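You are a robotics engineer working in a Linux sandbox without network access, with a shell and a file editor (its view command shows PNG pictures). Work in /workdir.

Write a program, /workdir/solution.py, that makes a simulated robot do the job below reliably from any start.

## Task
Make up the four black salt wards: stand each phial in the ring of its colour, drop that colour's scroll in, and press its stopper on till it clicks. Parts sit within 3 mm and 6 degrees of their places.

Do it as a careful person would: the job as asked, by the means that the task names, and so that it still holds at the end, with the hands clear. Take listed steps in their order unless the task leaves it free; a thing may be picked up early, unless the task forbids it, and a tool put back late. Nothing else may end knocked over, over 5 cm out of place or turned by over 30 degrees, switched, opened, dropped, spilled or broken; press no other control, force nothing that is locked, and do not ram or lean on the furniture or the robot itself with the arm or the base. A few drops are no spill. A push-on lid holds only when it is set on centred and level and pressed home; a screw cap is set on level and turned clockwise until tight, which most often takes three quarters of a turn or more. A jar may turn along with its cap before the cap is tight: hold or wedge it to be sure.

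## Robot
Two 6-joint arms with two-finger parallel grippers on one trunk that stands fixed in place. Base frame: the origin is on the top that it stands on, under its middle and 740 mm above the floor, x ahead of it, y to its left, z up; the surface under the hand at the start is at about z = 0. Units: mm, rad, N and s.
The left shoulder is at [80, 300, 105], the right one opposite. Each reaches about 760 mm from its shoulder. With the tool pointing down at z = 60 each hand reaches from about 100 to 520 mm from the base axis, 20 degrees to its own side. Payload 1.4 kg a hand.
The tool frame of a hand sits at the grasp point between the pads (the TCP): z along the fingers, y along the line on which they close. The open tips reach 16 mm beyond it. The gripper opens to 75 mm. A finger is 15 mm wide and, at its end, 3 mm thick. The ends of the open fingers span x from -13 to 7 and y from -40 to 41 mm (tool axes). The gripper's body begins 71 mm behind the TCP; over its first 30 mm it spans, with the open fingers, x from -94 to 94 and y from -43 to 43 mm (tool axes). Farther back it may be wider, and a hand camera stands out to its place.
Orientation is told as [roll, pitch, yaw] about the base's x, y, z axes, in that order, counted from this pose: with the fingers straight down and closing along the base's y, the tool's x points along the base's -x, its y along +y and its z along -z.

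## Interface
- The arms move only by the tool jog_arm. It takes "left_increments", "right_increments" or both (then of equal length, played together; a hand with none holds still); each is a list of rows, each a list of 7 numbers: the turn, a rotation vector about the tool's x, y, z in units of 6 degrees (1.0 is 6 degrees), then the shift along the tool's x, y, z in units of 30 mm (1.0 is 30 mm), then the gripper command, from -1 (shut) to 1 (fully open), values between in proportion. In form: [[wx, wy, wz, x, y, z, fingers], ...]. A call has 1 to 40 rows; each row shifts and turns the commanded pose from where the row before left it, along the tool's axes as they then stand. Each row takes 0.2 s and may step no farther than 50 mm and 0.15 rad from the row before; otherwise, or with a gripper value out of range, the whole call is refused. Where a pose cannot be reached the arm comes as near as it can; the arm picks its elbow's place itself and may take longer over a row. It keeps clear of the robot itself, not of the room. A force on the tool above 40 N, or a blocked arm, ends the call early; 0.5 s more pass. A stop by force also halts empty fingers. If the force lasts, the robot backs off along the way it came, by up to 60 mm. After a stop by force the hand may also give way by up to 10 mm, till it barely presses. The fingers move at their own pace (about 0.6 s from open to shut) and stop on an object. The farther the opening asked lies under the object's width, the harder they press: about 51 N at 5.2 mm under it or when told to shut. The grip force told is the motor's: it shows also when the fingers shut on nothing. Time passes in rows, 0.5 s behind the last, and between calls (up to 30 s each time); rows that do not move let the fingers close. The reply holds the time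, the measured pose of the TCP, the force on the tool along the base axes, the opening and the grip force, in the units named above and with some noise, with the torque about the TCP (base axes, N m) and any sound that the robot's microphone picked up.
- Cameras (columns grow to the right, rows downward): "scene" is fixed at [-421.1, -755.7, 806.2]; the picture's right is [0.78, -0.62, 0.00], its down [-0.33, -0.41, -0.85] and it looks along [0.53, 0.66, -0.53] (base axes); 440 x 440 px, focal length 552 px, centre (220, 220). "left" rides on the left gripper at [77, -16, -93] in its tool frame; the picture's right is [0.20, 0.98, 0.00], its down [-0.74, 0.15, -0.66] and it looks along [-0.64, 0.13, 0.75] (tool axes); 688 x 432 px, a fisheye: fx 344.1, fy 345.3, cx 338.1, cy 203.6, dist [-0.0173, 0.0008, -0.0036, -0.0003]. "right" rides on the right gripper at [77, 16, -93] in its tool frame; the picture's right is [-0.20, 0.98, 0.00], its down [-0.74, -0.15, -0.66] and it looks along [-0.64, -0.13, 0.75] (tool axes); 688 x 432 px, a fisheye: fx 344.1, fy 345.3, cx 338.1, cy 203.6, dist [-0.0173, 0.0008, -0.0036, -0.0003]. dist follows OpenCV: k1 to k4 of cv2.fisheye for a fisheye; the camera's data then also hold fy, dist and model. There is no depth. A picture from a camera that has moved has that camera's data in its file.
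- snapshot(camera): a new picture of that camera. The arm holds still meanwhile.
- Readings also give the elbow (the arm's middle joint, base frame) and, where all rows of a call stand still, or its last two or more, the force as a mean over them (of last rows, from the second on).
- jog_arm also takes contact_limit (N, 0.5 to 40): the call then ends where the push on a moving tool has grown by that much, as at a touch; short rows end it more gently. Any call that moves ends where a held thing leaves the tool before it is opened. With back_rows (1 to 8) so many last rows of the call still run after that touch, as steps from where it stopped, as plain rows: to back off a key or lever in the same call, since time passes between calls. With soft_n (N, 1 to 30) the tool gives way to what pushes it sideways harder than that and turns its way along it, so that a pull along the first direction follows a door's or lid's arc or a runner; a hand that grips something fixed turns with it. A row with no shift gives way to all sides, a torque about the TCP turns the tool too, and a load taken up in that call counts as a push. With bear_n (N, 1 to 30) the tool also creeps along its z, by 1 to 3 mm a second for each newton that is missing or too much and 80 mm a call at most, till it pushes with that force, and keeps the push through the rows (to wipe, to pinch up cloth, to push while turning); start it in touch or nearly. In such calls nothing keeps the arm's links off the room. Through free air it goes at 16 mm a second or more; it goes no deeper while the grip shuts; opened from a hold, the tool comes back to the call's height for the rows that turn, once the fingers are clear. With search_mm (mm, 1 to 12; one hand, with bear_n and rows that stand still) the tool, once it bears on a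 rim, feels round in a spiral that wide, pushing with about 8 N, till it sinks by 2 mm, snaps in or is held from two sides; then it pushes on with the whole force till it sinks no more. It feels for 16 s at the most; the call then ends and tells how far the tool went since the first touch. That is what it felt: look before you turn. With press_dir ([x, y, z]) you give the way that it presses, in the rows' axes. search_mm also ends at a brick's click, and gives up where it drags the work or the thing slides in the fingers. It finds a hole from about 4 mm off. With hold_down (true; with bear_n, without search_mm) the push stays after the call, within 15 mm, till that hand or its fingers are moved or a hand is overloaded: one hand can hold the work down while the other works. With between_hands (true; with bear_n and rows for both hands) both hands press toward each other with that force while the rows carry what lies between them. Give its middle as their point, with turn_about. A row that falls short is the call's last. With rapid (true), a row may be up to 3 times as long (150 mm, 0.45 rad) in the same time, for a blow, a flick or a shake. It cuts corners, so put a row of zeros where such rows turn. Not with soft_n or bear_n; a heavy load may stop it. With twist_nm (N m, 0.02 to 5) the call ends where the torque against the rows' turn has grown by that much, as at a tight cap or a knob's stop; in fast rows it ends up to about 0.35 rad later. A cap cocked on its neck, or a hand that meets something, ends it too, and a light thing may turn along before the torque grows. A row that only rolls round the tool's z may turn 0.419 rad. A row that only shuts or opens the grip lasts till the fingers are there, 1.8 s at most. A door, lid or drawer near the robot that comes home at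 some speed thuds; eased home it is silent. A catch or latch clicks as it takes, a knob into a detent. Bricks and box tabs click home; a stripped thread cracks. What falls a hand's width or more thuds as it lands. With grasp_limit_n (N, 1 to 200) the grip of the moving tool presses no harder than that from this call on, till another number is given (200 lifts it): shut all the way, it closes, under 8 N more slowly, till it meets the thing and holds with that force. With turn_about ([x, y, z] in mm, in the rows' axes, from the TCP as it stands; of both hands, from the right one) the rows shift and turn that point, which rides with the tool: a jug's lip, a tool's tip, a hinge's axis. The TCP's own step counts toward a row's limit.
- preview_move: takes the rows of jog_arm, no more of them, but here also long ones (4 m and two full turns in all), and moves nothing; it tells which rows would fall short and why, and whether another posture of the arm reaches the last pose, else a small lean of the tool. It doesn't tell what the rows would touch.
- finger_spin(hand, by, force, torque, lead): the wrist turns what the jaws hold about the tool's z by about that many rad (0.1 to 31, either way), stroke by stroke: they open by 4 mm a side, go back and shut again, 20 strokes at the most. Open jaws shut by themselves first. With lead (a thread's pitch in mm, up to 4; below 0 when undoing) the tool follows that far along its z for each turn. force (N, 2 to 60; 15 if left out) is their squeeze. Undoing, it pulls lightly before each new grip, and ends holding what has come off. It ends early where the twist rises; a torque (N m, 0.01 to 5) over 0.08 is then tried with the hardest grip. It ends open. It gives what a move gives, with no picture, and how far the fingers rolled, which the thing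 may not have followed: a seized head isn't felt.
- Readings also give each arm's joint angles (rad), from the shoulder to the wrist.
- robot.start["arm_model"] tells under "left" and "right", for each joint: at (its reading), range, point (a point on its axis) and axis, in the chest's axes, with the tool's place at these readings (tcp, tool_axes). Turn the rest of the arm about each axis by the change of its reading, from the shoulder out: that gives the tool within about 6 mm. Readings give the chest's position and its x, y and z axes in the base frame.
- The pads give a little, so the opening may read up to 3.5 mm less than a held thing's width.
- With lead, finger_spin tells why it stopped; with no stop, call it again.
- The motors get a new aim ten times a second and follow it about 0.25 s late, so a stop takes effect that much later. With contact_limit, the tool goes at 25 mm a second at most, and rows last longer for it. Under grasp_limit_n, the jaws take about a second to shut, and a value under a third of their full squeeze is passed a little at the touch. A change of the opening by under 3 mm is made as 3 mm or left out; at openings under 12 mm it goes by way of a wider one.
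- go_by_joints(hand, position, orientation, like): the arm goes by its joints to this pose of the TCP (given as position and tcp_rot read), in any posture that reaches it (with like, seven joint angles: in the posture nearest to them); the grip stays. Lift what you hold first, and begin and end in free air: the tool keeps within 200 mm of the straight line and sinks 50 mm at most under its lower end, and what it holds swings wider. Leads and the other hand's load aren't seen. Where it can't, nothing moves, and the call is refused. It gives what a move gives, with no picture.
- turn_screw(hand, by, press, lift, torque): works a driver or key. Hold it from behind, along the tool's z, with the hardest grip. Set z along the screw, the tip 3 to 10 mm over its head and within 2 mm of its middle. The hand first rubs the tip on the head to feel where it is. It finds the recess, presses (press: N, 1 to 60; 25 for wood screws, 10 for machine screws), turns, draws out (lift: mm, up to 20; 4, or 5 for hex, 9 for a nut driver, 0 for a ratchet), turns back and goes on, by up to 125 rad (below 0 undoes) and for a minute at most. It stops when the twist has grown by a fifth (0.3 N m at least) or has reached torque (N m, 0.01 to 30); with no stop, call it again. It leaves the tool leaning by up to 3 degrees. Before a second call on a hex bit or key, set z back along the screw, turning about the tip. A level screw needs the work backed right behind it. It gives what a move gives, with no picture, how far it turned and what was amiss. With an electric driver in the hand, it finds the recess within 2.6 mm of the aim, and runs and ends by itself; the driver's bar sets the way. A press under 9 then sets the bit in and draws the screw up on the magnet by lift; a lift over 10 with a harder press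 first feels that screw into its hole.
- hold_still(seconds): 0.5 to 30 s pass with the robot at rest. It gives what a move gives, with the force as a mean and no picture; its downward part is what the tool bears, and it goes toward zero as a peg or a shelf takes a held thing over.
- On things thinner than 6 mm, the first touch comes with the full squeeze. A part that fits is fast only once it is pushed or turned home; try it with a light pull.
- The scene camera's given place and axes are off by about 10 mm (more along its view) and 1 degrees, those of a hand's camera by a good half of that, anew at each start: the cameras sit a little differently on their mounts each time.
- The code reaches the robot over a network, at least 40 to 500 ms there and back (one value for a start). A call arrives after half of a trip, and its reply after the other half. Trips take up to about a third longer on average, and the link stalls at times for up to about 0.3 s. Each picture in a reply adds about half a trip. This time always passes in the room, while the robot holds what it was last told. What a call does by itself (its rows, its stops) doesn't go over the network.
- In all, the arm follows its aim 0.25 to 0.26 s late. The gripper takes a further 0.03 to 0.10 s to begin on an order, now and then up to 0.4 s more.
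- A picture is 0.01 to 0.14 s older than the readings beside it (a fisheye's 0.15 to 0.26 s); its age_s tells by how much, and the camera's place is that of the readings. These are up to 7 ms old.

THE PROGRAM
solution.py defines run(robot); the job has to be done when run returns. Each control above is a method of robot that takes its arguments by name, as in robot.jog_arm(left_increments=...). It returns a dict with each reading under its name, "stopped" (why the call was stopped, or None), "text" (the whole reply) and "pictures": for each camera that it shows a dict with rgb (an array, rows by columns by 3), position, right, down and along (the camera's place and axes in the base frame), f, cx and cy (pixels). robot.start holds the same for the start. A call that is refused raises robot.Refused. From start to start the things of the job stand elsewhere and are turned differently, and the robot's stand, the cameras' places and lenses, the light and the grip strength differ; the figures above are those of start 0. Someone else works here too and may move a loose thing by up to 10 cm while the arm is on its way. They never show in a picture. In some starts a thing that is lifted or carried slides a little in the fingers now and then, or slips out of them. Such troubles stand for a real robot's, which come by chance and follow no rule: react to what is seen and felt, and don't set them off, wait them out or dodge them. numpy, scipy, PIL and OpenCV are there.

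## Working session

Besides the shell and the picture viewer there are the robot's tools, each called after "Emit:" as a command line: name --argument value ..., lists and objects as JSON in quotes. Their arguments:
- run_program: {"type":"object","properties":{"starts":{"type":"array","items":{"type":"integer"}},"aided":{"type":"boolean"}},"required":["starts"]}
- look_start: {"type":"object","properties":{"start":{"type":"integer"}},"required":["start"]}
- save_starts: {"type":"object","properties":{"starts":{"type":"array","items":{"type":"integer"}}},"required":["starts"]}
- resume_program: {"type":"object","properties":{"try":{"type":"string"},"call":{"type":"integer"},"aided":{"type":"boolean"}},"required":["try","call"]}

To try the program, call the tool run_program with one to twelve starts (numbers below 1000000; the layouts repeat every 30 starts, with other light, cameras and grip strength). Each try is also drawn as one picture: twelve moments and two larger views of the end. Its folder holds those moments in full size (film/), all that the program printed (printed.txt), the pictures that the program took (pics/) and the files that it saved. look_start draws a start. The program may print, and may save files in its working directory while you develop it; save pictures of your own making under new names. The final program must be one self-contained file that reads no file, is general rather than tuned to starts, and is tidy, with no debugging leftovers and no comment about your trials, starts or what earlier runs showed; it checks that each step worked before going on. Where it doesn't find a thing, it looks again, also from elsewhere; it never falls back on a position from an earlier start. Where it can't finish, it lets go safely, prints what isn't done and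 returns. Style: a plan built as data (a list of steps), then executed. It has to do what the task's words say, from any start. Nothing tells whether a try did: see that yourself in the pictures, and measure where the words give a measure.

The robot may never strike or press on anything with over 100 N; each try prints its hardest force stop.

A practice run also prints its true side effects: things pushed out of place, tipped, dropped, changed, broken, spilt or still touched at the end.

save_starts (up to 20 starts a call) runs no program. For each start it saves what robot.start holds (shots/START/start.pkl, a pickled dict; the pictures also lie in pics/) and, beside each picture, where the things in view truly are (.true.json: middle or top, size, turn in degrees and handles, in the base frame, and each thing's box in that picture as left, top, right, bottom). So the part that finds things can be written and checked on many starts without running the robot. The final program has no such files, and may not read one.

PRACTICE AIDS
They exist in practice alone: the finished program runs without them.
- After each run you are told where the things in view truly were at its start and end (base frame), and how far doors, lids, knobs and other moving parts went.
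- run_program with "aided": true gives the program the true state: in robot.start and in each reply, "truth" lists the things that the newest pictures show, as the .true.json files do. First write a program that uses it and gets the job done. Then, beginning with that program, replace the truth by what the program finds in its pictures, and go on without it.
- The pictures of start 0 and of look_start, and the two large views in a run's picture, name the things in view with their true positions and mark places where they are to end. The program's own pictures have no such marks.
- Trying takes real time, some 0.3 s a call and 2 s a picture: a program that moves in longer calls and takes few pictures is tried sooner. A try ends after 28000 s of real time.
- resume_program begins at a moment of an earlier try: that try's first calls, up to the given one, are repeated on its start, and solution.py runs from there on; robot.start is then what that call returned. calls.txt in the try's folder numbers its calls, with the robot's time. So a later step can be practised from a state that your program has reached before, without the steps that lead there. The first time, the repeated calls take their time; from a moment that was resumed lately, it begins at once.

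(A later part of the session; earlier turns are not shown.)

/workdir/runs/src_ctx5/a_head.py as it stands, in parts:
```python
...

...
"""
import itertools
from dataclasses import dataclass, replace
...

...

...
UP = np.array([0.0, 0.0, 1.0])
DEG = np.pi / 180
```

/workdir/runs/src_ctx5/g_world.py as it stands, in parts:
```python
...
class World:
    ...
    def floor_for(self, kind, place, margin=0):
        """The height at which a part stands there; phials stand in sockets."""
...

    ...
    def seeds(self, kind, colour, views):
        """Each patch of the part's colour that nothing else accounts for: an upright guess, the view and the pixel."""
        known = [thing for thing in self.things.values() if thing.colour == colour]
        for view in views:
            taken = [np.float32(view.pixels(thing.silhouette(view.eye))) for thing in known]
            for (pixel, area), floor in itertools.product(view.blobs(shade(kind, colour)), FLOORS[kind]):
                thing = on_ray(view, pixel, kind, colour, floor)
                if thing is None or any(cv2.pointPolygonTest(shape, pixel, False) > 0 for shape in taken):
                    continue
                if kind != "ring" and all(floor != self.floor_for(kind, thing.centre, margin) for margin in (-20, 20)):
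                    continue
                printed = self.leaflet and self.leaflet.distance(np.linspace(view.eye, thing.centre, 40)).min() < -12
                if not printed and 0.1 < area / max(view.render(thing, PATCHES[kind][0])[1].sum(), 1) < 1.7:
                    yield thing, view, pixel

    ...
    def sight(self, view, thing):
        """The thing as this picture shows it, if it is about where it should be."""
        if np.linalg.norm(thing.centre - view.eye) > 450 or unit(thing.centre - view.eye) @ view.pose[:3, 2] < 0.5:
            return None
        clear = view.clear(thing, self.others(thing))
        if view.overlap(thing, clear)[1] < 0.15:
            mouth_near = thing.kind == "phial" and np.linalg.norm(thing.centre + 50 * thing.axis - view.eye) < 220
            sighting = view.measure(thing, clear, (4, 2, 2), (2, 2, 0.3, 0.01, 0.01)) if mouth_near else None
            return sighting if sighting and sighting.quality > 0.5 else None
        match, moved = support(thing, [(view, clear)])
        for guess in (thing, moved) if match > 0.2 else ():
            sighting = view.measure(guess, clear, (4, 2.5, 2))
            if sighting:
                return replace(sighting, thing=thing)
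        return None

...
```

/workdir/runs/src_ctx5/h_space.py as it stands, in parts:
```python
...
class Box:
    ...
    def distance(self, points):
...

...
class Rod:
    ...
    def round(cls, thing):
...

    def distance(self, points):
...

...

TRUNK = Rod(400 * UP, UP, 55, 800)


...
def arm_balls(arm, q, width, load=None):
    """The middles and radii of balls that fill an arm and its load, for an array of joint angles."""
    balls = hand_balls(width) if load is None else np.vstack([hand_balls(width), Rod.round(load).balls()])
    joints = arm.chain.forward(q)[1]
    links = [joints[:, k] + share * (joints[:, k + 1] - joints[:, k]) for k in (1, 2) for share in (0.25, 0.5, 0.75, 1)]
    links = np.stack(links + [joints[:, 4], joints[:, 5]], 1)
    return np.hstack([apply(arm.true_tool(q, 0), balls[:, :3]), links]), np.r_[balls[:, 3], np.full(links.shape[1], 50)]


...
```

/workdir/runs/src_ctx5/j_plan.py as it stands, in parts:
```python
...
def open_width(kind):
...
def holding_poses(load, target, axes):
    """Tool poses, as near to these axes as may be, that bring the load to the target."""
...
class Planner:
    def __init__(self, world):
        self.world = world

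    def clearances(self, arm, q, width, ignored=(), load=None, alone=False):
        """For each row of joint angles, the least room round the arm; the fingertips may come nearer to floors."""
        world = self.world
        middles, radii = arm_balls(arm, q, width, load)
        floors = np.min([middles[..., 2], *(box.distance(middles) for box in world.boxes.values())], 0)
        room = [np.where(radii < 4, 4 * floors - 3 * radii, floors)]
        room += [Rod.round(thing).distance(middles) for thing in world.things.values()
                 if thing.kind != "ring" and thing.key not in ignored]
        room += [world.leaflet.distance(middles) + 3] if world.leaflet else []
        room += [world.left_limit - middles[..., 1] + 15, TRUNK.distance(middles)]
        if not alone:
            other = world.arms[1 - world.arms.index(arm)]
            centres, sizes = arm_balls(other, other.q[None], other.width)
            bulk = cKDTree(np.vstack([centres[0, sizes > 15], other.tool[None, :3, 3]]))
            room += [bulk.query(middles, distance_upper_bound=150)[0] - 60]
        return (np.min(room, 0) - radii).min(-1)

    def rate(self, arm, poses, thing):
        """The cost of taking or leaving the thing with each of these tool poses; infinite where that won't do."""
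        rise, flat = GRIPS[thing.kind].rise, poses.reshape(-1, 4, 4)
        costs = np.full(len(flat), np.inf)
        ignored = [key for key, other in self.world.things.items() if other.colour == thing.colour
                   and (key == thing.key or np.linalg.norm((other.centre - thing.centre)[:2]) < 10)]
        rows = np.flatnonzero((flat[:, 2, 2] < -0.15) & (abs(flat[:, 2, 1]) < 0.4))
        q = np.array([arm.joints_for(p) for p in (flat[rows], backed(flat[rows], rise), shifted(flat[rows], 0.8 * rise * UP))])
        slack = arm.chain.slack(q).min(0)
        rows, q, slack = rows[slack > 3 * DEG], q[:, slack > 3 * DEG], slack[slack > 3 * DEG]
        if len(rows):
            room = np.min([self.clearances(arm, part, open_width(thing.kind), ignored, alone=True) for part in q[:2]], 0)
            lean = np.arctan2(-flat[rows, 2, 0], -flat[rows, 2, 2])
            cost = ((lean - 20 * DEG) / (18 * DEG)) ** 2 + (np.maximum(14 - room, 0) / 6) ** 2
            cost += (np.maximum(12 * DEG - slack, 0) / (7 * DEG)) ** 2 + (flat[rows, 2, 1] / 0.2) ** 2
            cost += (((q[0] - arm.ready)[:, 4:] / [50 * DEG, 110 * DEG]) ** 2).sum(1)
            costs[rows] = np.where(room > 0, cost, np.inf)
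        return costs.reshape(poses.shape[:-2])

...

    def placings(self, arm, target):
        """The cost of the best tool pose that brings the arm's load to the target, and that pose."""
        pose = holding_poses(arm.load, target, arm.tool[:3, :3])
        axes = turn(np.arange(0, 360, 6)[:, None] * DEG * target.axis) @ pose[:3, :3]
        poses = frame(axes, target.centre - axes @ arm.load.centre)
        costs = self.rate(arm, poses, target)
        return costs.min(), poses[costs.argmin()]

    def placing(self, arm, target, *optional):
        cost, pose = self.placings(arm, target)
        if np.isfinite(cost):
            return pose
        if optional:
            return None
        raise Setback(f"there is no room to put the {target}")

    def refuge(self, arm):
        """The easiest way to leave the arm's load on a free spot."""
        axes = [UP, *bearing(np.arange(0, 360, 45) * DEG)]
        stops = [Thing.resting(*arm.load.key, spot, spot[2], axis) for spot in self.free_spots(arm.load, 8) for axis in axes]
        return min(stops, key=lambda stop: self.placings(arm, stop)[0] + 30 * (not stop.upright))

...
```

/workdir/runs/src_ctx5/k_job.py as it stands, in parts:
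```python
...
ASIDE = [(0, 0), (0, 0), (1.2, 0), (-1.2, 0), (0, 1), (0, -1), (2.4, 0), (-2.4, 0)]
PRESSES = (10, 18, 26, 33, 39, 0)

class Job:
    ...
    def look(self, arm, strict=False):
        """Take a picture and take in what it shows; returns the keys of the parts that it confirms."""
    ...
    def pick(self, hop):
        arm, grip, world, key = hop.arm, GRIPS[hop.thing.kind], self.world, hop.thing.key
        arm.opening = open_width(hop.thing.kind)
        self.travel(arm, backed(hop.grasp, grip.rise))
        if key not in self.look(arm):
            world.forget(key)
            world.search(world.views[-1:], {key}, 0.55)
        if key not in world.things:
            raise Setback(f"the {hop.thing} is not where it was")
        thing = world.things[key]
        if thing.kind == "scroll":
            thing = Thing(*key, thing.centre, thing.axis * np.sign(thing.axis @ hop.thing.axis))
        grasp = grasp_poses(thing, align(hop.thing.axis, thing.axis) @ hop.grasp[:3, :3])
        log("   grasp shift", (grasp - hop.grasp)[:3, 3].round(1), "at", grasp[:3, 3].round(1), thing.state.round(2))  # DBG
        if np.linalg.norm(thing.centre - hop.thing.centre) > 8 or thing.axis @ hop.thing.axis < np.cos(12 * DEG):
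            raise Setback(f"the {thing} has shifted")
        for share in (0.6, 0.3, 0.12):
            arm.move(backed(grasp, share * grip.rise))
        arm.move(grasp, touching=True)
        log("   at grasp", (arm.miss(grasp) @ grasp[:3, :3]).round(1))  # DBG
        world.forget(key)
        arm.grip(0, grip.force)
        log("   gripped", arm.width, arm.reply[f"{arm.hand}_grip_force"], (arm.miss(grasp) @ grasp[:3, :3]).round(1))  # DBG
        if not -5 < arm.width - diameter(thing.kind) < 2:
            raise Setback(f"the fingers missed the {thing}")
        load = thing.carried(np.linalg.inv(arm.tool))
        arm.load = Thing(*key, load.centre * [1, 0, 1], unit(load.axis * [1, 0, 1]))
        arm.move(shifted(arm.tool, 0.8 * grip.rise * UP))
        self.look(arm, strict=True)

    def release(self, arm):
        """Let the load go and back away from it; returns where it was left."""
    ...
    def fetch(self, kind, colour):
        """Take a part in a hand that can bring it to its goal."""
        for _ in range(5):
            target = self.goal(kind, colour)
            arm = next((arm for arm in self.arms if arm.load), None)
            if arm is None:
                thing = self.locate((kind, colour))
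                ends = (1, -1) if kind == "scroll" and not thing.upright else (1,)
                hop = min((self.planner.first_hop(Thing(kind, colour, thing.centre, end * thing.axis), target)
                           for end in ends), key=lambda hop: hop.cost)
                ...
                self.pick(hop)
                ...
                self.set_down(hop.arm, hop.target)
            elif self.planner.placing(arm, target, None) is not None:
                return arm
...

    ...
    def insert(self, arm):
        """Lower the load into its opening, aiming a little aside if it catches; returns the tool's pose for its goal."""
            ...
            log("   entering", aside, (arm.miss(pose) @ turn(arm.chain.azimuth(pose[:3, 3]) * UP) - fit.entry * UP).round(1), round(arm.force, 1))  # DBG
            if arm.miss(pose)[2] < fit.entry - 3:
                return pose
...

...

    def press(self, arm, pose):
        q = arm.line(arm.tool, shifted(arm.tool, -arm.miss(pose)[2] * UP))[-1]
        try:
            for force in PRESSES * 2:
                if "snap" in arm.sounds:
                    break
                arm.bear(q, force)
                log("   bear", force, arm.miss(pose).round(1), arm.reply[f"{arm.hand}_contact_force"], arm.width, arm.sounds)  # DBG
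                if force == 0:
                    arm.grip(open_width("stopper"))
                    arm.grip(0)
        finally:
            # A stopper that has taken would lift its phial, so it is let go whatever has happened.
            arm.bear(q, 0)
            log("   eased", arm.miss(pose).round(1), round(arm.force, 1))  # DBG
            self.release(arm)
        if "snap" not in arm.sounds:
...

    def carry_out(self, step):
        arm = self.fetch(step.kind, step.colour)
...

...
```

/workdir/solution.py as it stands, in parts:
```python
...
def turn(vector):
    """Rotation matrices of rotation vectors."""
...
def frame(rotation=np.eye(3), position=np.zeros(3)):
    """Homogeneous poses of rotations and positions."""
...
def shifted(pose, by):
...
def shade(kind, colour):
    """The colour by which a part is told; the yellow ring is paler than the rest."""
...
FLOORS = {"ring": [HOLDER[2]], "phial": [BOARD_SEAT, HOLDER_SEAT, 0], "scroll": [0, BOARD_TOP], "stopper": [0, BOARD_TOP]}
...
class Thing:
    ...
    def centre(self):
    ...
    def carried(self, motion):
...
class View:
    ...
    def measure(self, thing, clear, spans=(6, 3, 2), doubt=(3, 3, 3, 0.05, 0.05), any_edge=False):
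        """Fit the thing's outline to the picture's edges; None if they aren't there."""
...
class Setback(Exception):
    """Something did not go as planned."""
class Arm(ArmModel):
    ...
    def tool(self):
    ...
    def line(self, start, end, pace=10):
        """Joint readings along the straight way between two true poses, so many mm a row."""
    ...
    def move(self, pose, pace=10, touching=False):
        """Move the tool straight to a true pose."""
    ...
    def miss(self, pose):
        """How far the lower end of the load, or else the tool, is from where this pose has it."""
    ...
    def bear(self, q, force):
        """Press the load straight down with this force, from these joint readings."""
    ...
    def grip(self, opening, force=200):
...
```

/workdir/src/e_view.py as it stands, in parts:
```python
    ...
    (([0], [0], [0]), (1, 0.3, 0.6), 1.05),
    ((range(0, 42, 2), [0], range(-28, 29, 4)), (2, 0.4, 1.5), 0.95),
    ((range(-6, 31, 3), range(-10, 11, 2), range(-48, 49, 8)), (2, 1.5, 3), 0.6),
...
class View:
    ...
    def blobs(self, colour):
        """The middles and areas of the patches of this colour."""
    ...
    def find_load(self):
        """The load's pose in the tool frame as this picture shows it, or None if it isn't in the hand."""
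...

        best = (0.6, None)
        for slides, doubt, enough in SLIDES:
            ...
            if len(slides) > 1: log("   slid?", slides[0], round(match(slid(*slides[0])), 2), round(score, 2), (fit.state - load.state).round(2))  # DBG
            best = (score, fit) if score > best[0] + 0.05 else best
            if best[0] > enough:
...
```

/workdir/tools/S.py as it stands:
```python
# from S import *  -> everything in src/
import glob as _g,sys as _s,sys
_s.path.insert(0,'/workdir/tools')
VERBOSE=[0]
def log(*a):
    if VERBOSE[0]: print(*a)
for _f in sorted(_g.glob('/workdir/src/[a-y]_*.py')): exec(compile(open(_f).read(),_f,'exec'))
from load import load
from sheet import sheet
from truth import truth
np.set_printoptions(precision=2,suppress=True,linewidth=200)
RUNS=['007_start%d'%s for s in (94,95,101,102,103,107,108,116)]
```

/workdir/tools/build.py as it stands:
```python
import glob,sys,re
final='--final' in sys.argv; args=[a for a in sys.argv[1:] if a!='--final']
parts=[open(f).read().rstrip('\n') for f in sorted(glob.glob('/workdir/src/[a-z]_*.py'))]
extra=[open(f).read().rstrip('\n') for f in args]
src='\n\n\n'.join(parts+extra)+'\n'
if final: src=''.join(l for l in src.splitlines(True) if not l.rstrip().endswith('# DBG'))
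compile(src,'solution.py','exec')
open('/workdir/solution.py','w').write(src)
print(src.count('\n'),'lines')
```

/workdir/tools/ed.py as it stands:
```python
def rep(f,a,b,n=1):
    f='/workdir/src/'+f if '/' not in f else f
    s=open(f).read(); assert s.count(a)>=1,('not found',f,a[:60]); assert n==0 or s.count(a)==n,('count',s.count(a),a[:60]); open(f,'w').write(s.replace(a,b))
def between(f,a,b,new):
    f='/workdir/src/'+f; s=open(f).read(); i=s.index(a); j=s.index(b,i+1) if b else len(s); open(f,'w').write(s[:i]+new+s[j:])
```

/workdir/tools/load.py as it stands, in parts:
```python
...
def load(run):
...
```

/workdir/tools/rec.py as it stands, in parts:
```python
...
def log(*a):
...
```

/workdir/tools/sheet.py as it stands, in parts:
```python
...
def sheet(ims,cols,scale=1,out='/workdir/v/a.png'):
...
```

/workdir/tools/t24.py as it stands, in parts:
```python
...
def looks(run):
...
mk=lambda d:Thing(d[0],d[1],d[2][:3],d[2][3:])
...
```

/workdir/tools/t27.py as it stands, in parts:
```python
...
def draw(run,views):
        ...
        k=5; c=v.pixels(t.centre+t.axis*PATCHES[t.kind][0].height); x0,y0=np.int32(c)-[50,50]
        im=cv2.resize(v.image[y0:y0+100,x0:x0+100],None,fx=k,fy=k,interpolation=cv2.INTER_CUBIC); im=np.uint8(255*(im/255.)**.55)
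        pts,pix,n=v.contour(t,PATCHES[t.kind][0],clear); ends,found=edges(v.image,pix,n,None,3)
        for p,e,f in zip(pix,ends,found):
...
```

```bash
cd /workdir/tools; cat > t24c.py <<'E'
from t24 import *
run=sys.argv[1]; views=eval(sys.argv[2]+','); prev=None
for l,v in looks(run):
    if not l['before']: prev=None; continue
    v.load=prev=prev or mk(l['before']); VERBOSE[0]=l['view'] in views
    if VERBOSE[0]: print(l['view'],prev)
    prev=v.find_load() or prev
E
python3 t24c.py 012_start20 29,30,31; python3 t24c.py 012_start2 34,35,36,56;  python3 t24c.py 011_start2 55; sed -i 's/k=5; c=v.pixels.*/k=3; c=v.pixels(t.centre+t.axis*(20 if t.kind=="phial" else 0)); x0,y0=np.int32(c)-[80,80+20*(t.kind=="phial")]; h=160+50*(t.kind=="phial")/; s/y0:y0+100,x0:x0+100/y0:y0+h,x0:x0+160/; s/pts,pix,n=v.contour(t,PATCHES\[t.kind\]\[0\],clear);/pts,pix,n=map(np.vstack,zip(*[v.contour(t,p,clear) for p in PATCHES[t.kind]]));/' t27.py; python3 - <<'E'
import sys; sys.argv=['x']
from t27 import *
sheet(draw('012_start20',(30,))+draw('012_start2',(35,36,56))+draw('011_start2',(55,)),3,0.9)
E
```

```text
29 green phial
   load (0, 0, 0) 0.96 0.93 [-0.3 -0.2  0. ] 1.6
30 green phial
   load (0, 0, 0) 0.59 0.8 [-0.3 -0.3 -0.3] 2.0
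   load (0, 0, 0) 0.59 0.8 [-0.4 -0.5 -0.4] 1.7
   slid? (0, 0, 0) 0.81 0.98 [-0.61  0.14  1.2   0.03 -0.01 -0.01]
31 green phial
   load (0, 0, 0) 0.66 0.91 [0.1 0.1 0.2] 0.7
34 blue phial
   load (0, 0, 0) 0.93 0.89 [-0.1 -0.1 -0.4] 0.9
35 blue phial
   load (0, 0, 0) 0.69 0.87 [0.6 0.5 0.4] 2.9
   load (0, 0, 0) 0.69 0.87 [0.7 0.7 0.6] 2.4
   slid? (0, 0, 0) 0.89 1.12 [-0.66  0.18  1.15  0.03 -0.   -0.01]
36 blue phial
   load (0, 0, 0) 0.72 0.9 [-0.   0.  -0.1] 0.3
56 blue scroll
   load (0, 0, 0) 0.78 0.95 [ 0.6  0.2 -0.6] 2.7
55 blue scroll
   load (0, 0, 0) 0.52 0.8 [ 0.2  0.  -0.1] 0.7
   load (0, 0, 0) 0.52 0.81 [ 0.2  0.1 -0.3] 0.7
   slid? (0, 0, -12) 0.86 0.9 [ 0.04 -0.11  0.25  0.    0.   -0.  ]
   slid? (-3, 4, 0) 0.96 1.27 [-1.86 -0.35 -4.47  0.06 -0.01 -0.04]
```

View /workdir/v/a.png

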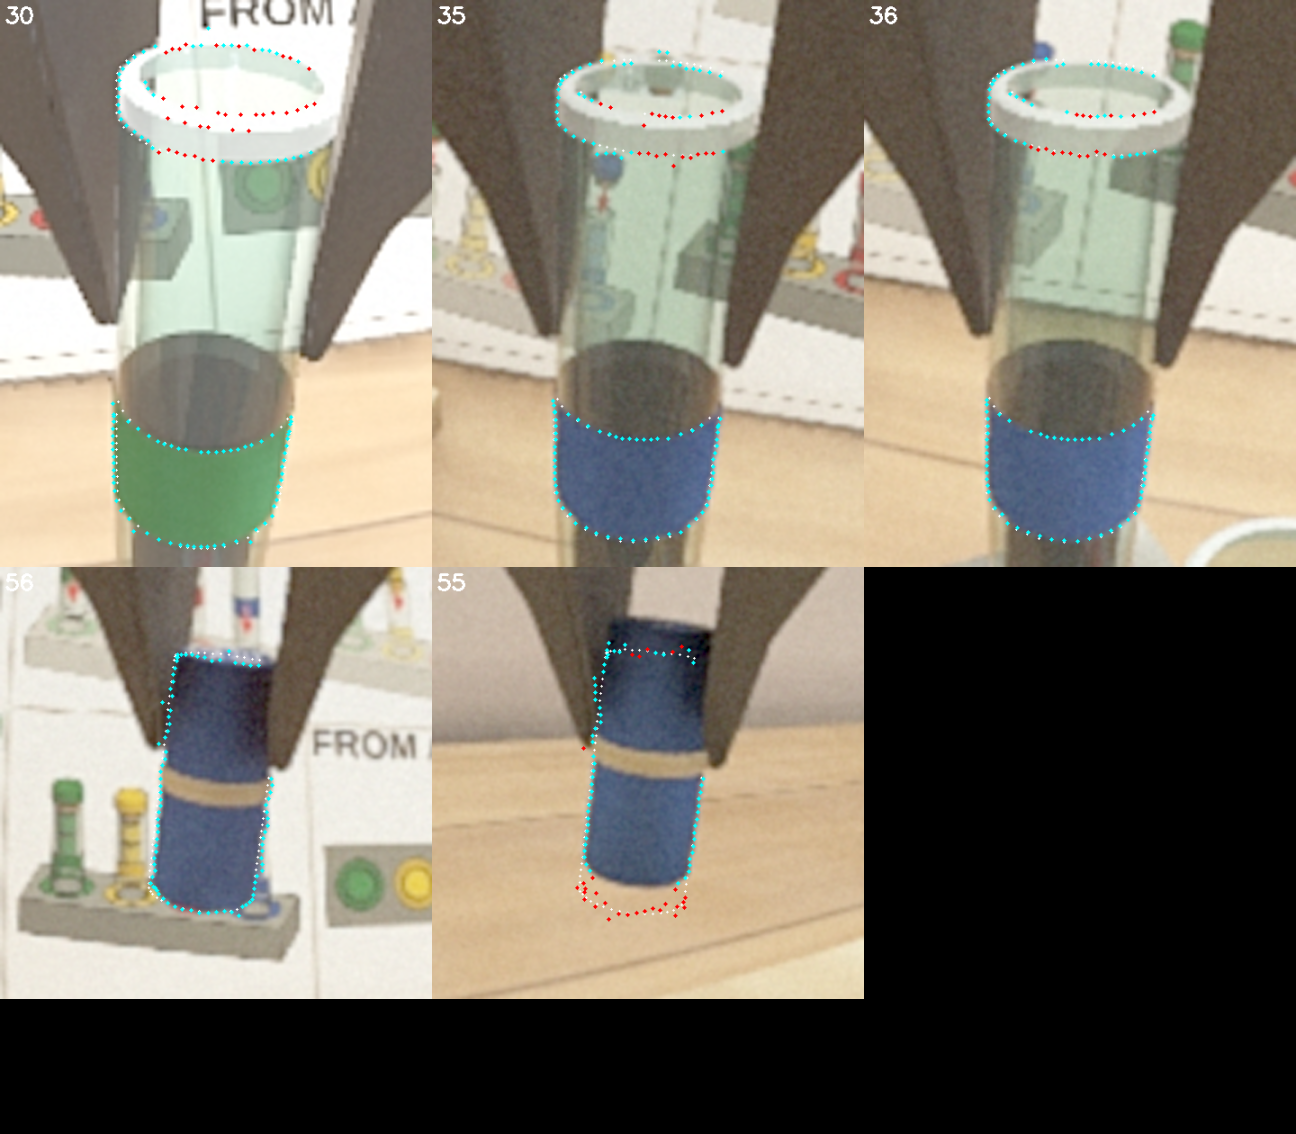

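```bash
cd /workdir && python3 - <<'E'
import sys; sys.path.insert(0,'tools')
from ed import *
rep('e_view.py','((range(0, 42, 2), [0], range(-28, 29, 4)), (2, 0.4, 1.5), 0.95)','((range(-8, 42, 2), [0], range(-28, 29, 4)), (2, 0.4, 1.5), 0.95)')
rep('e_view.py','best = (0.6, None)','best = (0.5, None)')
rep('e_view.py','if score > best[0] + 0.05 else best','if score > best[0] + 0.12 else best')
# own body
rep('j_plan.py','''        room += [world.left_limit - middles[..., 1] + 15, TRUNK.distance(middles)]
''','''        room += [world.left_limit - middles[..., 1] + 15, TRUNK.distance(middles)]
        upper_arm = np.linalg.norm(middles[:, :, None] - middles[:, None, radii == LINK][:, :, :4], axis=-1).min(-1) - 40
        pedestal = Rod(arm.chain.base + 55 * UP, UP, 66, 130).distance(middles)
        room += [np.where(radii == LINK, np.inf, np.minimum(upper_arm, pedestal))]
''')
rep('h_space.py','TRUNK = Rod(400 * UP, UP, 55, 800)','TRUNK = Rod(400 * UP, UP, 55, 800)\nLINK = 50')
rep('h_space.py','np.full(links.shape[1], 50)','np.full(links.shape[1], LINK)')
rep('j_plan.py','''        self.world = world

    def clearances''','''        self.world = world
        self.tried = []

    def clearances''')
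rep('j_plan.py','''            costs[rows] = np.where(room > 0, cost, np.inf)
''','''            for pose in (pose for hand, key, pose in self.tried if (hand, key) == (arm, thing.key)):
                cost += 2.5 * np.exp(-(((flat[rows] - pose) / [0.5, 0.5, 0.5, 30]) ** 2).sum((1, 2)))
            costs[rows] = np.where(room > 0, cost, np.inf)
''')
rep('j_plan.py','''        """The cost of taking or leaving the thing with each of these tool poses; infinite where that won't do."""
''','''        """The cost of taking or leaving the thing with each of these tool poses; infinite where that won't do.

        A pose like one that has been tried in vain costs more.
        """
''')
between('j_plan.py','    def placings(','    def refuge','''    def placings(self, arm, target):
        """The cost of the best tool pose that brings the arm's load to the target, and that pose."""
        pose = holding_poses(arm.load, target, arm.tool[:3, :3])
        axes = turn(np.arange(0, 360, 6)[:, None] * DEG * target.axis) @ pose[:3, :3]
        poses = frame(axes, target.centre - axes @ arm.load.centre)
        costs = self.rate(arm, poses, target)
        return costs.min(), poses[costs.argmin()]

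    def placing(self, arm, target):
        cost, pose = self.placings(arm, target)
        if not np.isfinite(cost):
            raise Setback(f"there is no room to put the {target}")
        self.tried.append((arm, target.key, pose))
        return pose

''')
rep('k_job.py','elif self.planner.placing(arm, target, None) is not None:','elif np.isfinite(self.planner.placings(arm, target)[0]):')
rep('k_job.py','''        arm.opening = open_width(hop.thing.kind)
''','''        self.planner.tried.append((arm, key, hop.grasp))
        arm.opening = open_width(hop.thing.kind)
''')
rep('k_job.py','''        arm.move(shifted(arm.tool, 0.8 * grip.rise * UP))
        self.look(arm, strict=True)
''','''        while (rest := thing.centre[2] + 0.8 * grip.rise - arm.load.carried(arm.tool).centre[2]) > 10:
            arm.move(shifted(arm.tool, rest * UP))
            self.look(arm, strict=True)
''')
rep('k_job.py','if arm.miss(pose)[2] < fit.entry - 3:','if arm.miss(pose)[2] < fit.entry - 4.3:')
between('k_job.py','    def press(','    def carry_out','''    def press(self, arm, pose):
        q = arm.line(arm.tool, shifted(arm.tool, -arm.miss(pose)[2] * UP))[-1]
        with contextlib.suppress(Setback):
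            for force in itertools.takewhile(lambda _: "snap" not in arm.sounds, PRESSES):
                arm.bear(q, force)
                log("   bear", force, arm.miss(pose).round(1), arm.reply[f"{arm.hand}_contact_force"], arm.width, arm.sounds)  # DBG
                if np.linalg.norm(arm.miss(pose)[:2]) > 4 + force / 8:
                    break
        with contextlib.suppress(Setback):
            arm.bear(q, 0)
        log("   eased", arm.miss(pose).round(1), round(arm.force, 1))  # DBG
        if "snap" not in arm.sounds:
            raise Setback(f"the {arm.load} did not click")
        self.release(arm)

''')
rep('k_job.py','PRESSES = (10, 18, 26, 33, 39, 0)','PRESSES = (10, 18, 25, 31, 37)')
rep('a_head.py','import itertools','import contextlib\nimport itertools')
rep('g_world.py','itertools.product(view.blobs(shade(kind, colour)), FLOORS[kind]):','itertools.product(view.blobs(shade(kind, colour)), floors):')
rep('g_world.py','''        known = [thing for thing in self.things.values() if thing.colour == colour]
''','''        known = [thing for thing in self.things.values() if thing.colour == colour]
        floors = {*FLOORS[kind], *(self.floor_for(kind, box.pose[:3, 3]) for box in self.boxes.values() if kind != "ring")}
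''')
E
grep -n "bear 1\|bear 2\|bear 3\|snap" runs/012_start2/log.txt runs/012_start20/log.txt | grep bear | cut -c1-120; python3 tools/build.py tools/rec.py; cp solution.py runs/sol014.py; sed -n 186,199p runs/012_start2/log.txt | cut -c1-200
```

```text
runs/012_start2/log.txt:260:   bear 10 [-1.1  0.2 -0. ] [0.1, -0.4, 9.7] 25.8 
runs/012_start2/log.txt:262:   bear 18 [-2.9  1.  -2.4] [-0.7, -0.1, 16.5] 25.8 snap
runs/012_start2/log.txt:288:   bear 10 [-1.2 -0.7 -0.8] [0.8, -0.4, 9.9] 25.6 
runs/012_start2/log.txt:290:   bear 18 [-3.5  0.7 -2.9] [0.5, 0.4, 16.2] 25.6 snap
runs/012_start2/log.txt:316:   bear 10 [-3.3  2.   2.1] [0.0, 0.5, 12.2] 25.6 
runs/012_start2/log.txt:317:   bear 18 [-6.9  4.4 -0.1] [-0.5, 0.4, 18.5] 25.6 
runs/012_start2/log.txt:318:   bear 26 [-10.2   6.   -5.1] [0.6, -0.1, 23.5] 25.6 
runs/012_start2/log.txt:319:   bear 33 [-11.6   6.1  -6.5] [-0.7, 0.7, 31.4] 25.6 
runs/012_start2/log.txt:320:   bear 39 [-12.9   7.   -7.3] [-1.1, 0.1, 36.9] 25.5 
runs/012_start2/log.txt:322:   bear 10 [-0.5  1.3  0.6] [0.8, -0.3, 8.5] 25.2 
runs/012_start2/log.txt:323:   bear 18 [-2.2  2.  -0.8] [-0.3, 0.9, 17.7] 25.2 
runs/012_start2/log.txt:324:   bear 26 [-5.6  2.7 -6.6] [0.6, -0.6, 21.2] 25.2 
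runs/012_start2/log.txt:325:   bear 33 [-6.2  2.8 -8.1] [0.5, 0.0, 28.2] 25.2 
runs/012_start2/log.txt:326:   bear 39 [-6.8  2.6 -8.9] [0.5, -1.0, 32.1] 25.2 
runs/012_start2/log.txt:528:   bear 10 [-2.  -0.4 -1.1] [1.0, 0.0, 8.4] 26.0 
runs/012_start2/log.txt:529:   bear 18 [-4.3  0.8 -2.7] [0.7, -0.7, 16.1] 26.0 
runs/012_start2/log.txt:531:   bear 26 [-6.6  1.9 -8.6] [0.4, 0.2, 20.9] 26.0 snap
runs/012_start20/log.txt:225:   bear 10 [-0.7  0.7 -0.7] [0.5, -0.2, 9.7] 25.6 
runs/012_start20/log.txt:227:   bear 18 [-1.4  0.4 -2.6] [0.0, -0.2, 17.5] 25.6 snap
runs/012_start20/log.txt:257:   bear 10 [-1.1  0.3 -0.3] [0.6, -0.1, 10.4] 25.6 
runs/012_start20/log.txt:258:   bear 18 [-2.9  1.4 -2.4] [0.7, -0.2, 14.9] 25.6 
runs/012_start20/log.txt:260:   bear 26 [-5.4  2.8 -5.9] [0.2, -0.5, 22.9] 25.6 snap
runs/012_start20/log.txt:306:   bear 10 [ 0.3  1.5 -1.3] [-0.3, 0.6, 9.8] 25.6 
runs/012_start20/log.txt:308:   bear 18 [-1.3  0.9 -4.3] [0.3, 0.9, 16.9] 25.6 snap
1830 lines
   route room 19.1 rows 10
   load 1.0 0.73 [-0.42  0.22  1.37  0.   -0.   -0.  ] 2.3 raw [-1.   0.4  2.5] [ 0.04 -0.01 -0.03] 0.95
   slid? 0.67 0.95 [0.53, 0.59, 0.64, 0.65, 0.65, 0.66, 0.7, 0.69, 0.63, 0.63, 0.6, 0.57, 0.52]
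   view 58 rst:1 rri:1 gri:1 gst:2 bri:1 bst:2 yri:1 rph:1 gph:2 bph:2 yph:3 [-0.05  0.    0.    0.02 -0.    0.02]
   found blue ring 0.63 [363.23 179.59  32.     0.     0.     1.  ]
   route room 126.1 rows 11
   load 1.0 0.75 [ 1.07 -0.43 -2.47  0.01 -0.01 -0.01] 5.2 raw [ 1.8 -0.6 -3. ] [ 0.1  -0.03 -0.08] 0.95
   slid? 0.62 0.96 [0.65, 0.64, 0.67, 0.69, 0.68, 0.67, 0.64, 0.69, 0.66, 0.64, 0.62, 0.38, 0.4]
   view 59 bri:1 [-0.    0.01  0.02  0.04 -0.01  0.01]
   found red ring 0.61 [319.78 147.14  32.     0.     0.     1.  ]
   found green ring 0.56 [234.99  81.31  32.     0.     0.     1.  ]
   found blue ring 0.6 [362.46 180.29  32.     0.     0.     1.  ]
  SETBACK the blue phial was not where it had been
drop blue 191
```

```bash
cd /workdir && python3 - <<'E'
import sys; sys.path.insert(0,'tools')
from ed import *
rep('k_job.py','if np.linalg.norm(arm.miss(pose)[:2]) > 4 + force / 8:','if arm.miss(pose)[2] > 2:')
E
sed -n 172,186p runs/012_start2/log.txt | cut -c1-200; cd tools; rm -f ../v/a.png; python3 ov.py 012_start2 56,57,60,61 2 2.0 180,100,530,380
```

```text
   load 1.0 0.75 [-0.66 -0.06  0.92  0.01  0.   -0.01] 2.6 raw [-0.8 -0.   1.5] [ 0.06 -0.01 -0.05] 0.93
   slid? 0.68 0.95 [0.6, 0.65, 0.67, 0.67, 0.7, 0.72, 0.74, 0.7, 0.71, 0.66, 0.67, 0.61, 0.47]
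   view 55 yst:1 ysc:4 [ 0.    0.01 -0.01 -0.03  0.05 -0.1 ]
   route room 38.1 rows 19
   load 1.0 0.62 [-0.15 -0.03  0.25  0.01  0.   -0.  ] 1.7 raw [-0.1 -0.   0.4] [ 0.05 -0.01 -0.04] 0.95
   slid? 0.58 0.96 [0.52, 0.51, 0.54, 0.55, 0.56, 0.58, 0.58, 0.58, 0.56, 0.46, 0.46, 0.42, 0.37]
   view 56 rst:1 gst:1 yst:6 rph:1 [-0.02 -0.   -0.03 -0.02 -0.01  0.05]
   shows blue phial 0.0 0.02 [0. 0. 0.]
   aim [-28.9  12.   67.3] lean 39 [364.6 178.8 112.9]
   load 1.0 0.68 [ 0.23 -0.04 -0.7   0.01 -0.01 -0.01] 3.0 raw [ 0.7 -0.2 -1.1] [ 0.07 -0.02 -0.06] 0.93
   slid? 0.6 0.94 [0.53, 0.58, 0.61, 0.6, 0.62, 0.61, 0.59, 0.6, 0.62, 0.63, 0.64, 0.52, 0.38]
   view 57 rst:1 gst:2 yst:3 rph:1 yph:2 [-0.04  0.   -0.03 -0.03  0.09 -0.02]
   shows blue phial 0.67 0.13 [-0.9  0.1  0. ]
  locate holder
   route room 19.1 rows 10
```

View /workdir/v/a.png

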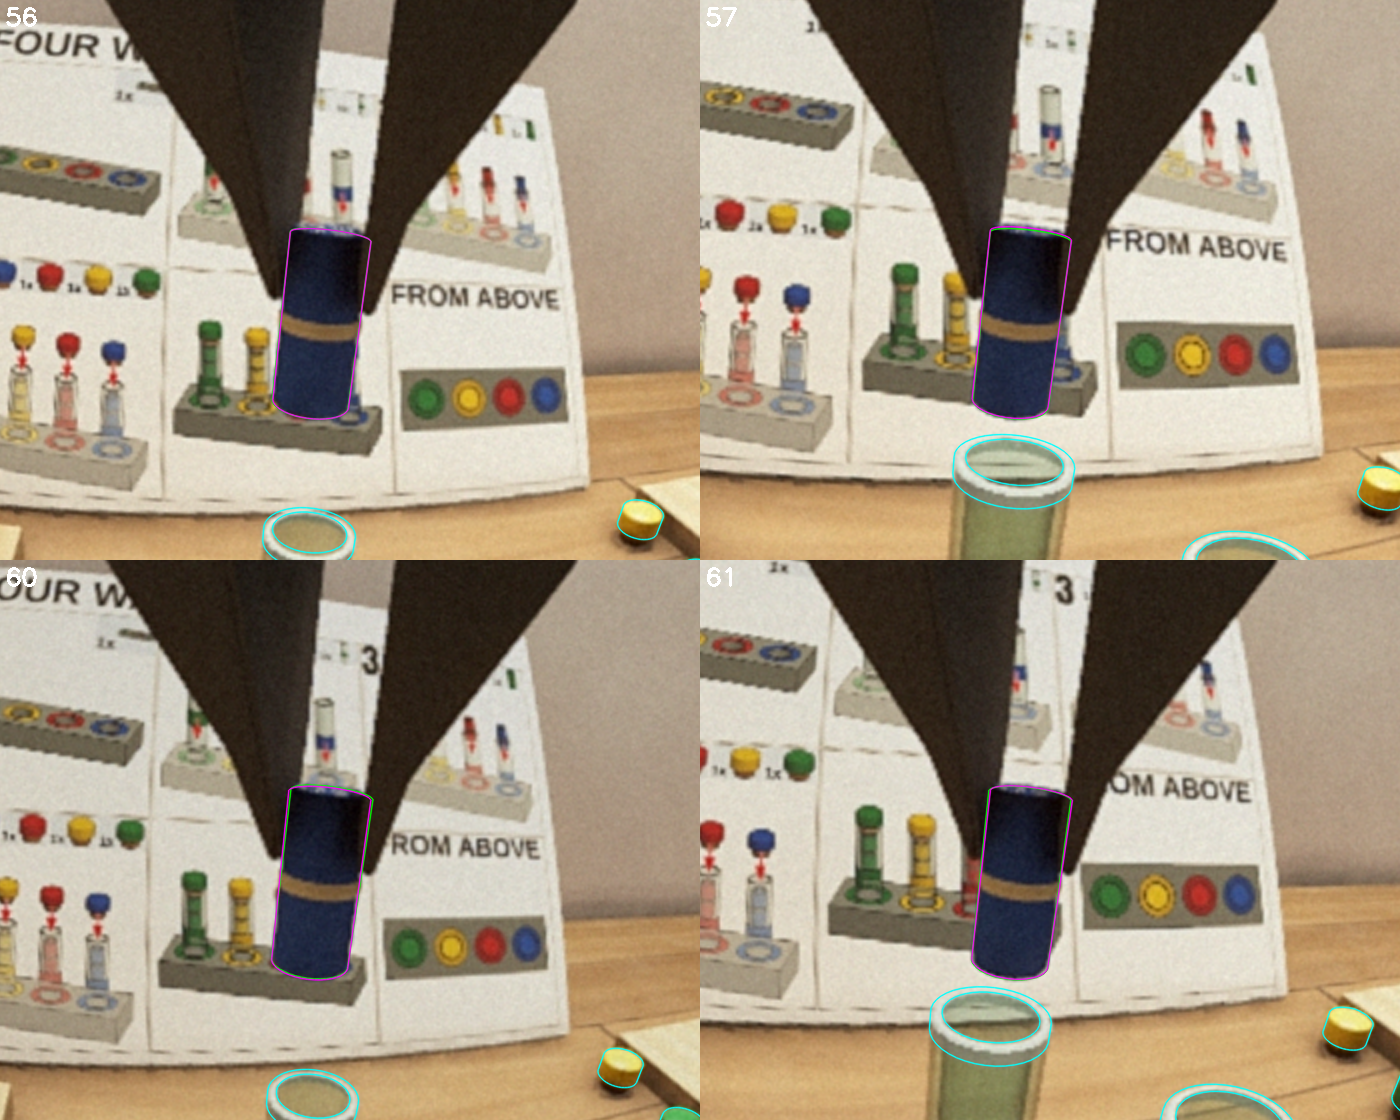

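```bash
cd /workdir && python3 - <<'E'
import sys; sys.path.insert(0,'tools')
from ed import *
rep('g_world.py','''            sighting = view.measure(thing, clear, (4, 2, 2), (2, 2, 0.3, 0.01, 0.01)) if mouth_near else None
            return sighting if sighting and sighting.quality > 0.5 else None
''','''            for any_edge in (False, True) if mouth_near else ():
                sighting = view.measure(thing, clear, (4, 2, 2), (2, 2, 0.3, 0.01, 0.01), any_edge)
                if sighting and sighting.quality > 0.5:
                    return sighting
            return None
''')
E
python3 tools/build.py tools/rec.py; cp solution.py runs/sol014.py
cat > tools/st.sh <<'E'
#!/bin/bash
# st.sh RUNPREFIX : short status of runs
for d in /workdir/runs/$1_start*; do echo "== $(basename $d): $(grep -c '^stand\|^drop\|^press' $d/log.txt) attempts; entering $(grep entering $d/log.txt | awk -F'[][]' '{split($2,a," "); printf "%.0f ", a[3]}'); hops $(grep -c ' hop ' $d/log.txt); slid $(grep -c 'slid?' $d/log.txt)"; grep -n "SETBACK\|Traceback\|in place False" $d/log.txt | cut -c1-150 | head -${2:-8}; grep LEFT $d/log.txt | cut -c1-200; done
E
chmod +x tools/st.sh
```

```text
1833 lines
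```

Emit:
run_program --starts '[3,20,4,13]' --aided true

```text
start 3: the program ran to its end; ended at 500 s after 314 calls; force stops 0; side effects: none; picture: runs/014_start3/film.png
truly, at the start (base frame, mm): soapstone holder middle [368.0, 29.0, 16.0], turned -2.0 degrees; green phial middle [392.0, 431.0, 54.0], turned -90.0 degrees; green scroll middle [337.0, -164.0, 36.0], turned 81.0 degrees; yellow phial middle [260.0, 431.0, 54.0], turned -90.0 degrees; yellow scroll middle [296.0, -67.0, 18.0], turned -18.0 degrees; red phial middle [458.0, 341.0, 54.0], turned -90.0 degrees; red scroll middle [226.0, -74.0, 18.0], turned 86.0 degrees; blue phial middle [326.0, 341.0, 54.0], turned -90.0 degrees; blue scroll middle [307.0, -132.0, 36.0], turned -76.0 degrees; green stopper middle [456.0, -249.0, 12.0], turned 2.0 degrees; yellow stopper middle [448.0, -98.0, 30.0], turned -48.0 degrees; red stopper middle [359.0, -284.0, 12.0], turned -49.0 degrees; blue stopper middle [302.0, -224.0, 30.0], turned 25.0 degrees; phial board middle [360.0, 391.0, 9.0], turned -90.0 degrees; stopper board middle [360.0, -159.0, 9.0], turned -90.0 degrees; ward set leaflet middle [617.0, 116.0, 133.0], turned -90.0 degrees
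truly, at the end (base frame, mm): soapstone holder middle [368.0, 29.0, 16.0], turned -2.0 degrees; green phial middle [288.0, 33.0, 60.0], turned -168.0 degrees; green scroll middle [288.0, 33.0, 80.0], turned 104.0 degrees; yellow phial middle [341.0, 30.0, 60.0], turned -156.0 degrees; yellow scroll middle [340.0, 31.0, 80.0], turned -12.0 degrees; red phial middle [395.0, 28.0, 60.0], turned -145.0 degrees; red scroll middle [396.0, 29.0, 80.0], turned 104.0 degrees; blue phial middle [449.0, 26.0, 60.0], turned -142.0 degrees; blue scroll middle [451.0, 27.0, 80.0], turned -51.0 degrees; green stopper middle [288.0, 33.0, 113.0], turned 145.0 degrees; yellow stopper middle [341.0, 30.0, 113.0], turned -42.0 degrees; red stopper middle [395.0, 28.0, 113.0], turned -13.0 degrees; blue stopper middle [449.0, 26.0, 113.0], turned 43.0 degrees; purple t-shirt middle [190.0, -490.0, 26.0], its own corners (two of the hem, then the upper outer ends) [[102.0, -443.0, 2.0], [218.0, -561.0, 2.0], [237.0, -539.0, 16.0], [168.0, -416.0, 1.0]], the middle of its top edge [297.0, -554.0, 8.0], 20% lying open; phial board middle [360.0, 391.0, 9.0], turned -90.0 degrees; stopper board middle [360.0, -159.0, 9.0], turned -90.0 degrees

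start 20: the program ran to its end; ended at 628 s after 342 calls; force stops 0; side effects: none; picture: runs/014_start20/film.png
truly, at the start (base frame, mm): soapstone holder middle [302.0, 113.0, 16.0], turned 174.0 degrees; green phial middle [383.0, 442.0, 54.0], turned -94.0 degrees; green scroll middle [338.0, -57.0, 18.0], turned 71.0 degrees; yellow phial middle [251.0, 451.0, 54.0], turned -94.0 degrees; yellow scroll middle [451.0, -44.0, 18.0], turned 61.0 degrees; red phial middle [443.0, 348.0, 54.0], turned -94.0 degrees; red scroll middle [162.0, -75.0, 18.0], turned -124.0 degrees; blue phial middle [311.0, 357.0, 54.0], turned -94.0 degrees; blue scroll middle [365.0, -132.0, 36.0], turned -145.0 degrees; green stopper middle [321.0, -139.0, 30.0], turned -74.0 degrees; yellow stopper middle [412.0, -281.0, 12.0], turned -69.0 degrees; red stopper middle [429.0, -118.0, 30.0], turned 127.0 degrees; blue stopper middle [238.0, -284.0, 12.0], turned 86.0 degrees; phial board middle [348.0, 404.0, 9.0], turned -94.0 degrees; stopper board middle [360.0, -159.0, 9.0], turned -90.0 degrees; ward set leaflet middle [626.0, 133.0, 133.0], turned -89.0 degrees
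truly, at the end (base frame, mm): soapstone holder middle [302.0, 113.0, 16.0], turned 174.0 degrees; green phial middle [383.0, 105.0, 60.0], turned -148.0 degrees; green scroll middle [382.0, 105.0, 80.0], turned 95.0 degrees; yellow phial middle [330.0, 111.0, 60.0], turned -168.0 degrees; yellow scroll middle [328.0, 110.0, 80.0], turned 69.0 degrees; red phial middle [276.0, 117.0, 60.0], turned -141.0 degrees; blue phial middle [222.0, 121.0, 60.0], turned -135.0 degrees; green stopper middle [383.0, 105.0, 113.0], turned -44.0 degrees; yellow stopper middle [330.0, 111.0, 113.0], turned -38.0 degrees; red stopper middle [276.0, 117.0, 113.0], turned 163.0 degrees; blue stopper middle [222.0, 121.0, 113.0], turned 116.0 degrees; purple t-shirt middle [190.0, -490.0, 26.0], its own corners (two of the hem, then the upper outer ends) [[102.0, -443.0, 2.0], [218.0, -561.0, 2.0], [237.0, -539.0, 16.0], [168.0, -416.0, 1.0]], the middle of its top edge [297.0, -554.0, 8.0], 20% lying open; phial board middle [348.0, 404.0, 9.0], turned -94.0 degrees; stopper board middle [360.0, -159.0, 9.0], turned -90.0 degrees; folded purple t-shirt middle [160.0, -777.0, 31.0], turned -89.0 degrees; folded purple t-shirt middle [168.0, -772.0, 10.0], turned -91.0 degrees
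setback: the left arm stopped short: stopped in row 4 (left hand): the held thing left the tool; the commanded pose is now the measured one
setback: the right arm stopped short: stopped in row 8 (right hand): the held thing left the tool; the commanded pose is now the measured one

start 4: the program ran to its end; ended at 674 s after 369 calls; force stops 0; side effects: none; picture: runs/014_start4/film.png
truly, at the start (base frame, mm): soapstone holder middle [345.0, 122.0, 16.0], turned -60.0 degrees; green phial middle [380.0, 455.0, 54.0], turned -86.0 degrees; green scroll middle [413.0, -192.0, 36.0], turned 116.0 degrees; yellow phial middle [248.0, 444.0, 54.0], turned -86.0 degrees; yellow scroll middle [485.0, -196.0, 18.0], turned -26.0 degrees; red phial middle [453.0, 370.0, 54.0], turned -86.0 degrees; red scroll middle [288.0, -30.0, 18.0], turned 119.0 degrees; blue phial middle [321.0, 360.0, 54.0], turned -86.0 degrees; blue scroll middle [393.0, -263.0, 8.0], turned -5.0 degrees; green stopper middle [349.0, -215.0, 30.0], turned -16.0 degrees; yellow stopper middle [505.0, -142.0, 13.0], turned 84.0 degrees; red stopper middle [455.0, -287.0, 12.0], turned -54.0 degrees; blue stopper middle [221.0, -167.0, 30.0], turned 77.0 degrees; phial board middle [351.0, 412.0, 9.0], turned -86.0 degrees; stopper board middle [335.0, -160.0, 9.0], turned -95.0 degrees; purple t-shirt middle [190.0, -490.0, 26.0], its own corners (two of the hem, then the upper outer ends) [[102.0, -443.0, 2.0], [218.0, -561.0, 2.0], [237.0, -539.0, 16.0], [168.0, -416.0, 1.0]], the middle of its top edge [297.0, -554.0, 8.0], 20% lying open
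truly, at the end (base frame, mm): soapstone holder middle [345.0, 122.0, 16.0], turned -60.0 degrees; green phial middle [304.0, 193.0, 60.0], turned -133.0 degrees; green scroll middle [304.0, 194.0, 80.0], turned 169.0 degrees; yellow phial middle [332.0, 146.0, 60.0], turned -158.0 degrees; yellow scroll middle [333.0, 148.0, 80.0], turned 33.0 degrees; red phial middle [359.0, 99.0, 60.0], turned -134.0 degrees; red scroll middle [359.0, 99.0, 80.0], turned 143.0 degrees; blue phial middle [385.0, 51.0, 60.0], turned -141.0 degrees; blue scroll middle [386.0, 49.0, 80.0], turned -146.0 degrees; green stopper middle [304.0, 193.0, 113.0], turned 32.0 degrees; yellow stopper middle [332.0, 146.0, 113.0], turned 142.0 degrees; red stopper middle [359.0, 99.0, 113.0], turned 0.0 degrees; blue stopper middle [385.0, 51.0, 113.0], turned 113.0 degrees; purple t-shirt middle [190.0, -490.0, 26.0], its own corners (two of the hem, then the upper outer ends) [[102.0, -443.0, 2.0], [218.0, -561.0, 2.0], [237.0, -539.0, 16.0], [168.0, -416.0, 1.0]], the middle of its top edge [297.0, -554.0, 8.0], 20% lying open; phial board middle [351.0, 412.0, 9.0], turned -86.0 degrees; stopper board middle [335.0, -160.0, 9.0], turned -95.0 degrees
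setback: the yellow phial was not where it had been

start 13: the program ran to its end; ended at 605 s after 341 calls; force stops 0; side effects: none; picture: runs/014_start13/film.png
truly, at the start (base frame, mm): soapstone holder middle [363.0, -166.0, 16.0], turned -75.0 degrees; green phial middle [386.0, 134.0, 54.0], turned -94.0 degrees; green scroll middle [313.0, -579.0, 18.0], turned 64.0 degrees; yellow phial middle [254.0, 143.0, 54.0], turned -94.0 degrees; yellow scroll middle [426.0, -309.0, 18.0], turned 34.0 degrees; red phial middle [445.0, 40.0, 54.0], turned -94.0 degrees; red scroll middle [215.0, -365.0, 36.0], turned 94.0 degrees; blue phial middle [314.0, 49.0, 54.0], turned -94.0 degrees; blue scroll middle [335.0, -450.0, 36.0], turned 105.0 degrees; green stopper middle [513.0, -387.0, 12.0], turned -53.0 degrees; yellow stopper middle [286.0, -418.0, 30.0], turned 177.0 degrees; red stopper middle [359.0, -501.0, 12.0], turned -11.0 degrees; blue stopper middle [184.0, -563.0, 12.0], turned -93.0 degrees; purple t-shirt middle [190.0, -790.0, 26.0], its own corners (two of the hem, then the upper outer ends) [[102.0, -743.0, 2.0], [218.0, -861.0, 2.0], [237.0, -839.0, 16.0], [168.0, -716.0, 1.0]], the middle of its top edge [297.0, -854.0, 8.0], 20% lying open; phial board middle [351.0, 96.0, 9.0], turned -94.0 degrees; stopper board middle [327.0, -414.0, 9.0], turned -79.0 degrees
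truly, at the end (base frame, mm): soapstone holder middle [363.0, -166.0, 16.0], turned -75.0 degrees; green phial middle [342.0, -88.0, 60.0], turned -124.0 degrees; green scroll middle [342.0, -86.0, 80.0], turned 148.0 degrees; yellow phial middle [356.0, -139.0, 60.0], turned -70.0 degrees; yellow scroll middle [357.0, -141.0, 80.0], turned 58.0 degrees; red phial middle [369.0, -192.0, 60.0], turned -113.0 degrees; red scroll middle [369.0, -191.0, 80.0], turned -176.0 degrees; blue phial middle [384.0, -244.0, 60.0], turned -178.0 degrees; blue scroll middle [384.0, -243.0, 80.0], turned 148.0 degrees; green stopper middle [342.0, -88.0, 113.0], turned 154.0 degrees; yellow stopper middle [356.0, -140.0, 113.0], turned -142.0 degrees; red stopper middle [369.0, -192.0, 113.0], turned 79.0 degrees; blue stopper middle [384.0, -244.0, 113.0], turned -45.0 degrees; stopper board middle [327.0, -414.0, 9.0], turned -79.0 degrees; phial board middle [351.0, 96.0, 9.0], turned -94.0 degrees; purple t-shirt middle [190.0, -790.0, 26.0], its own corners (two of the hem, then the upper outer ends) [[102.0, -743.0, 2.0], [218.0, -861.0, 2.0], [237.0, -839.0, 16.0], [168.0, -716.0, 1.0]], the middle of its top edge [297.0, -854.0, 8.0], 20% lying open
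setback: the green stopper has shifted
```

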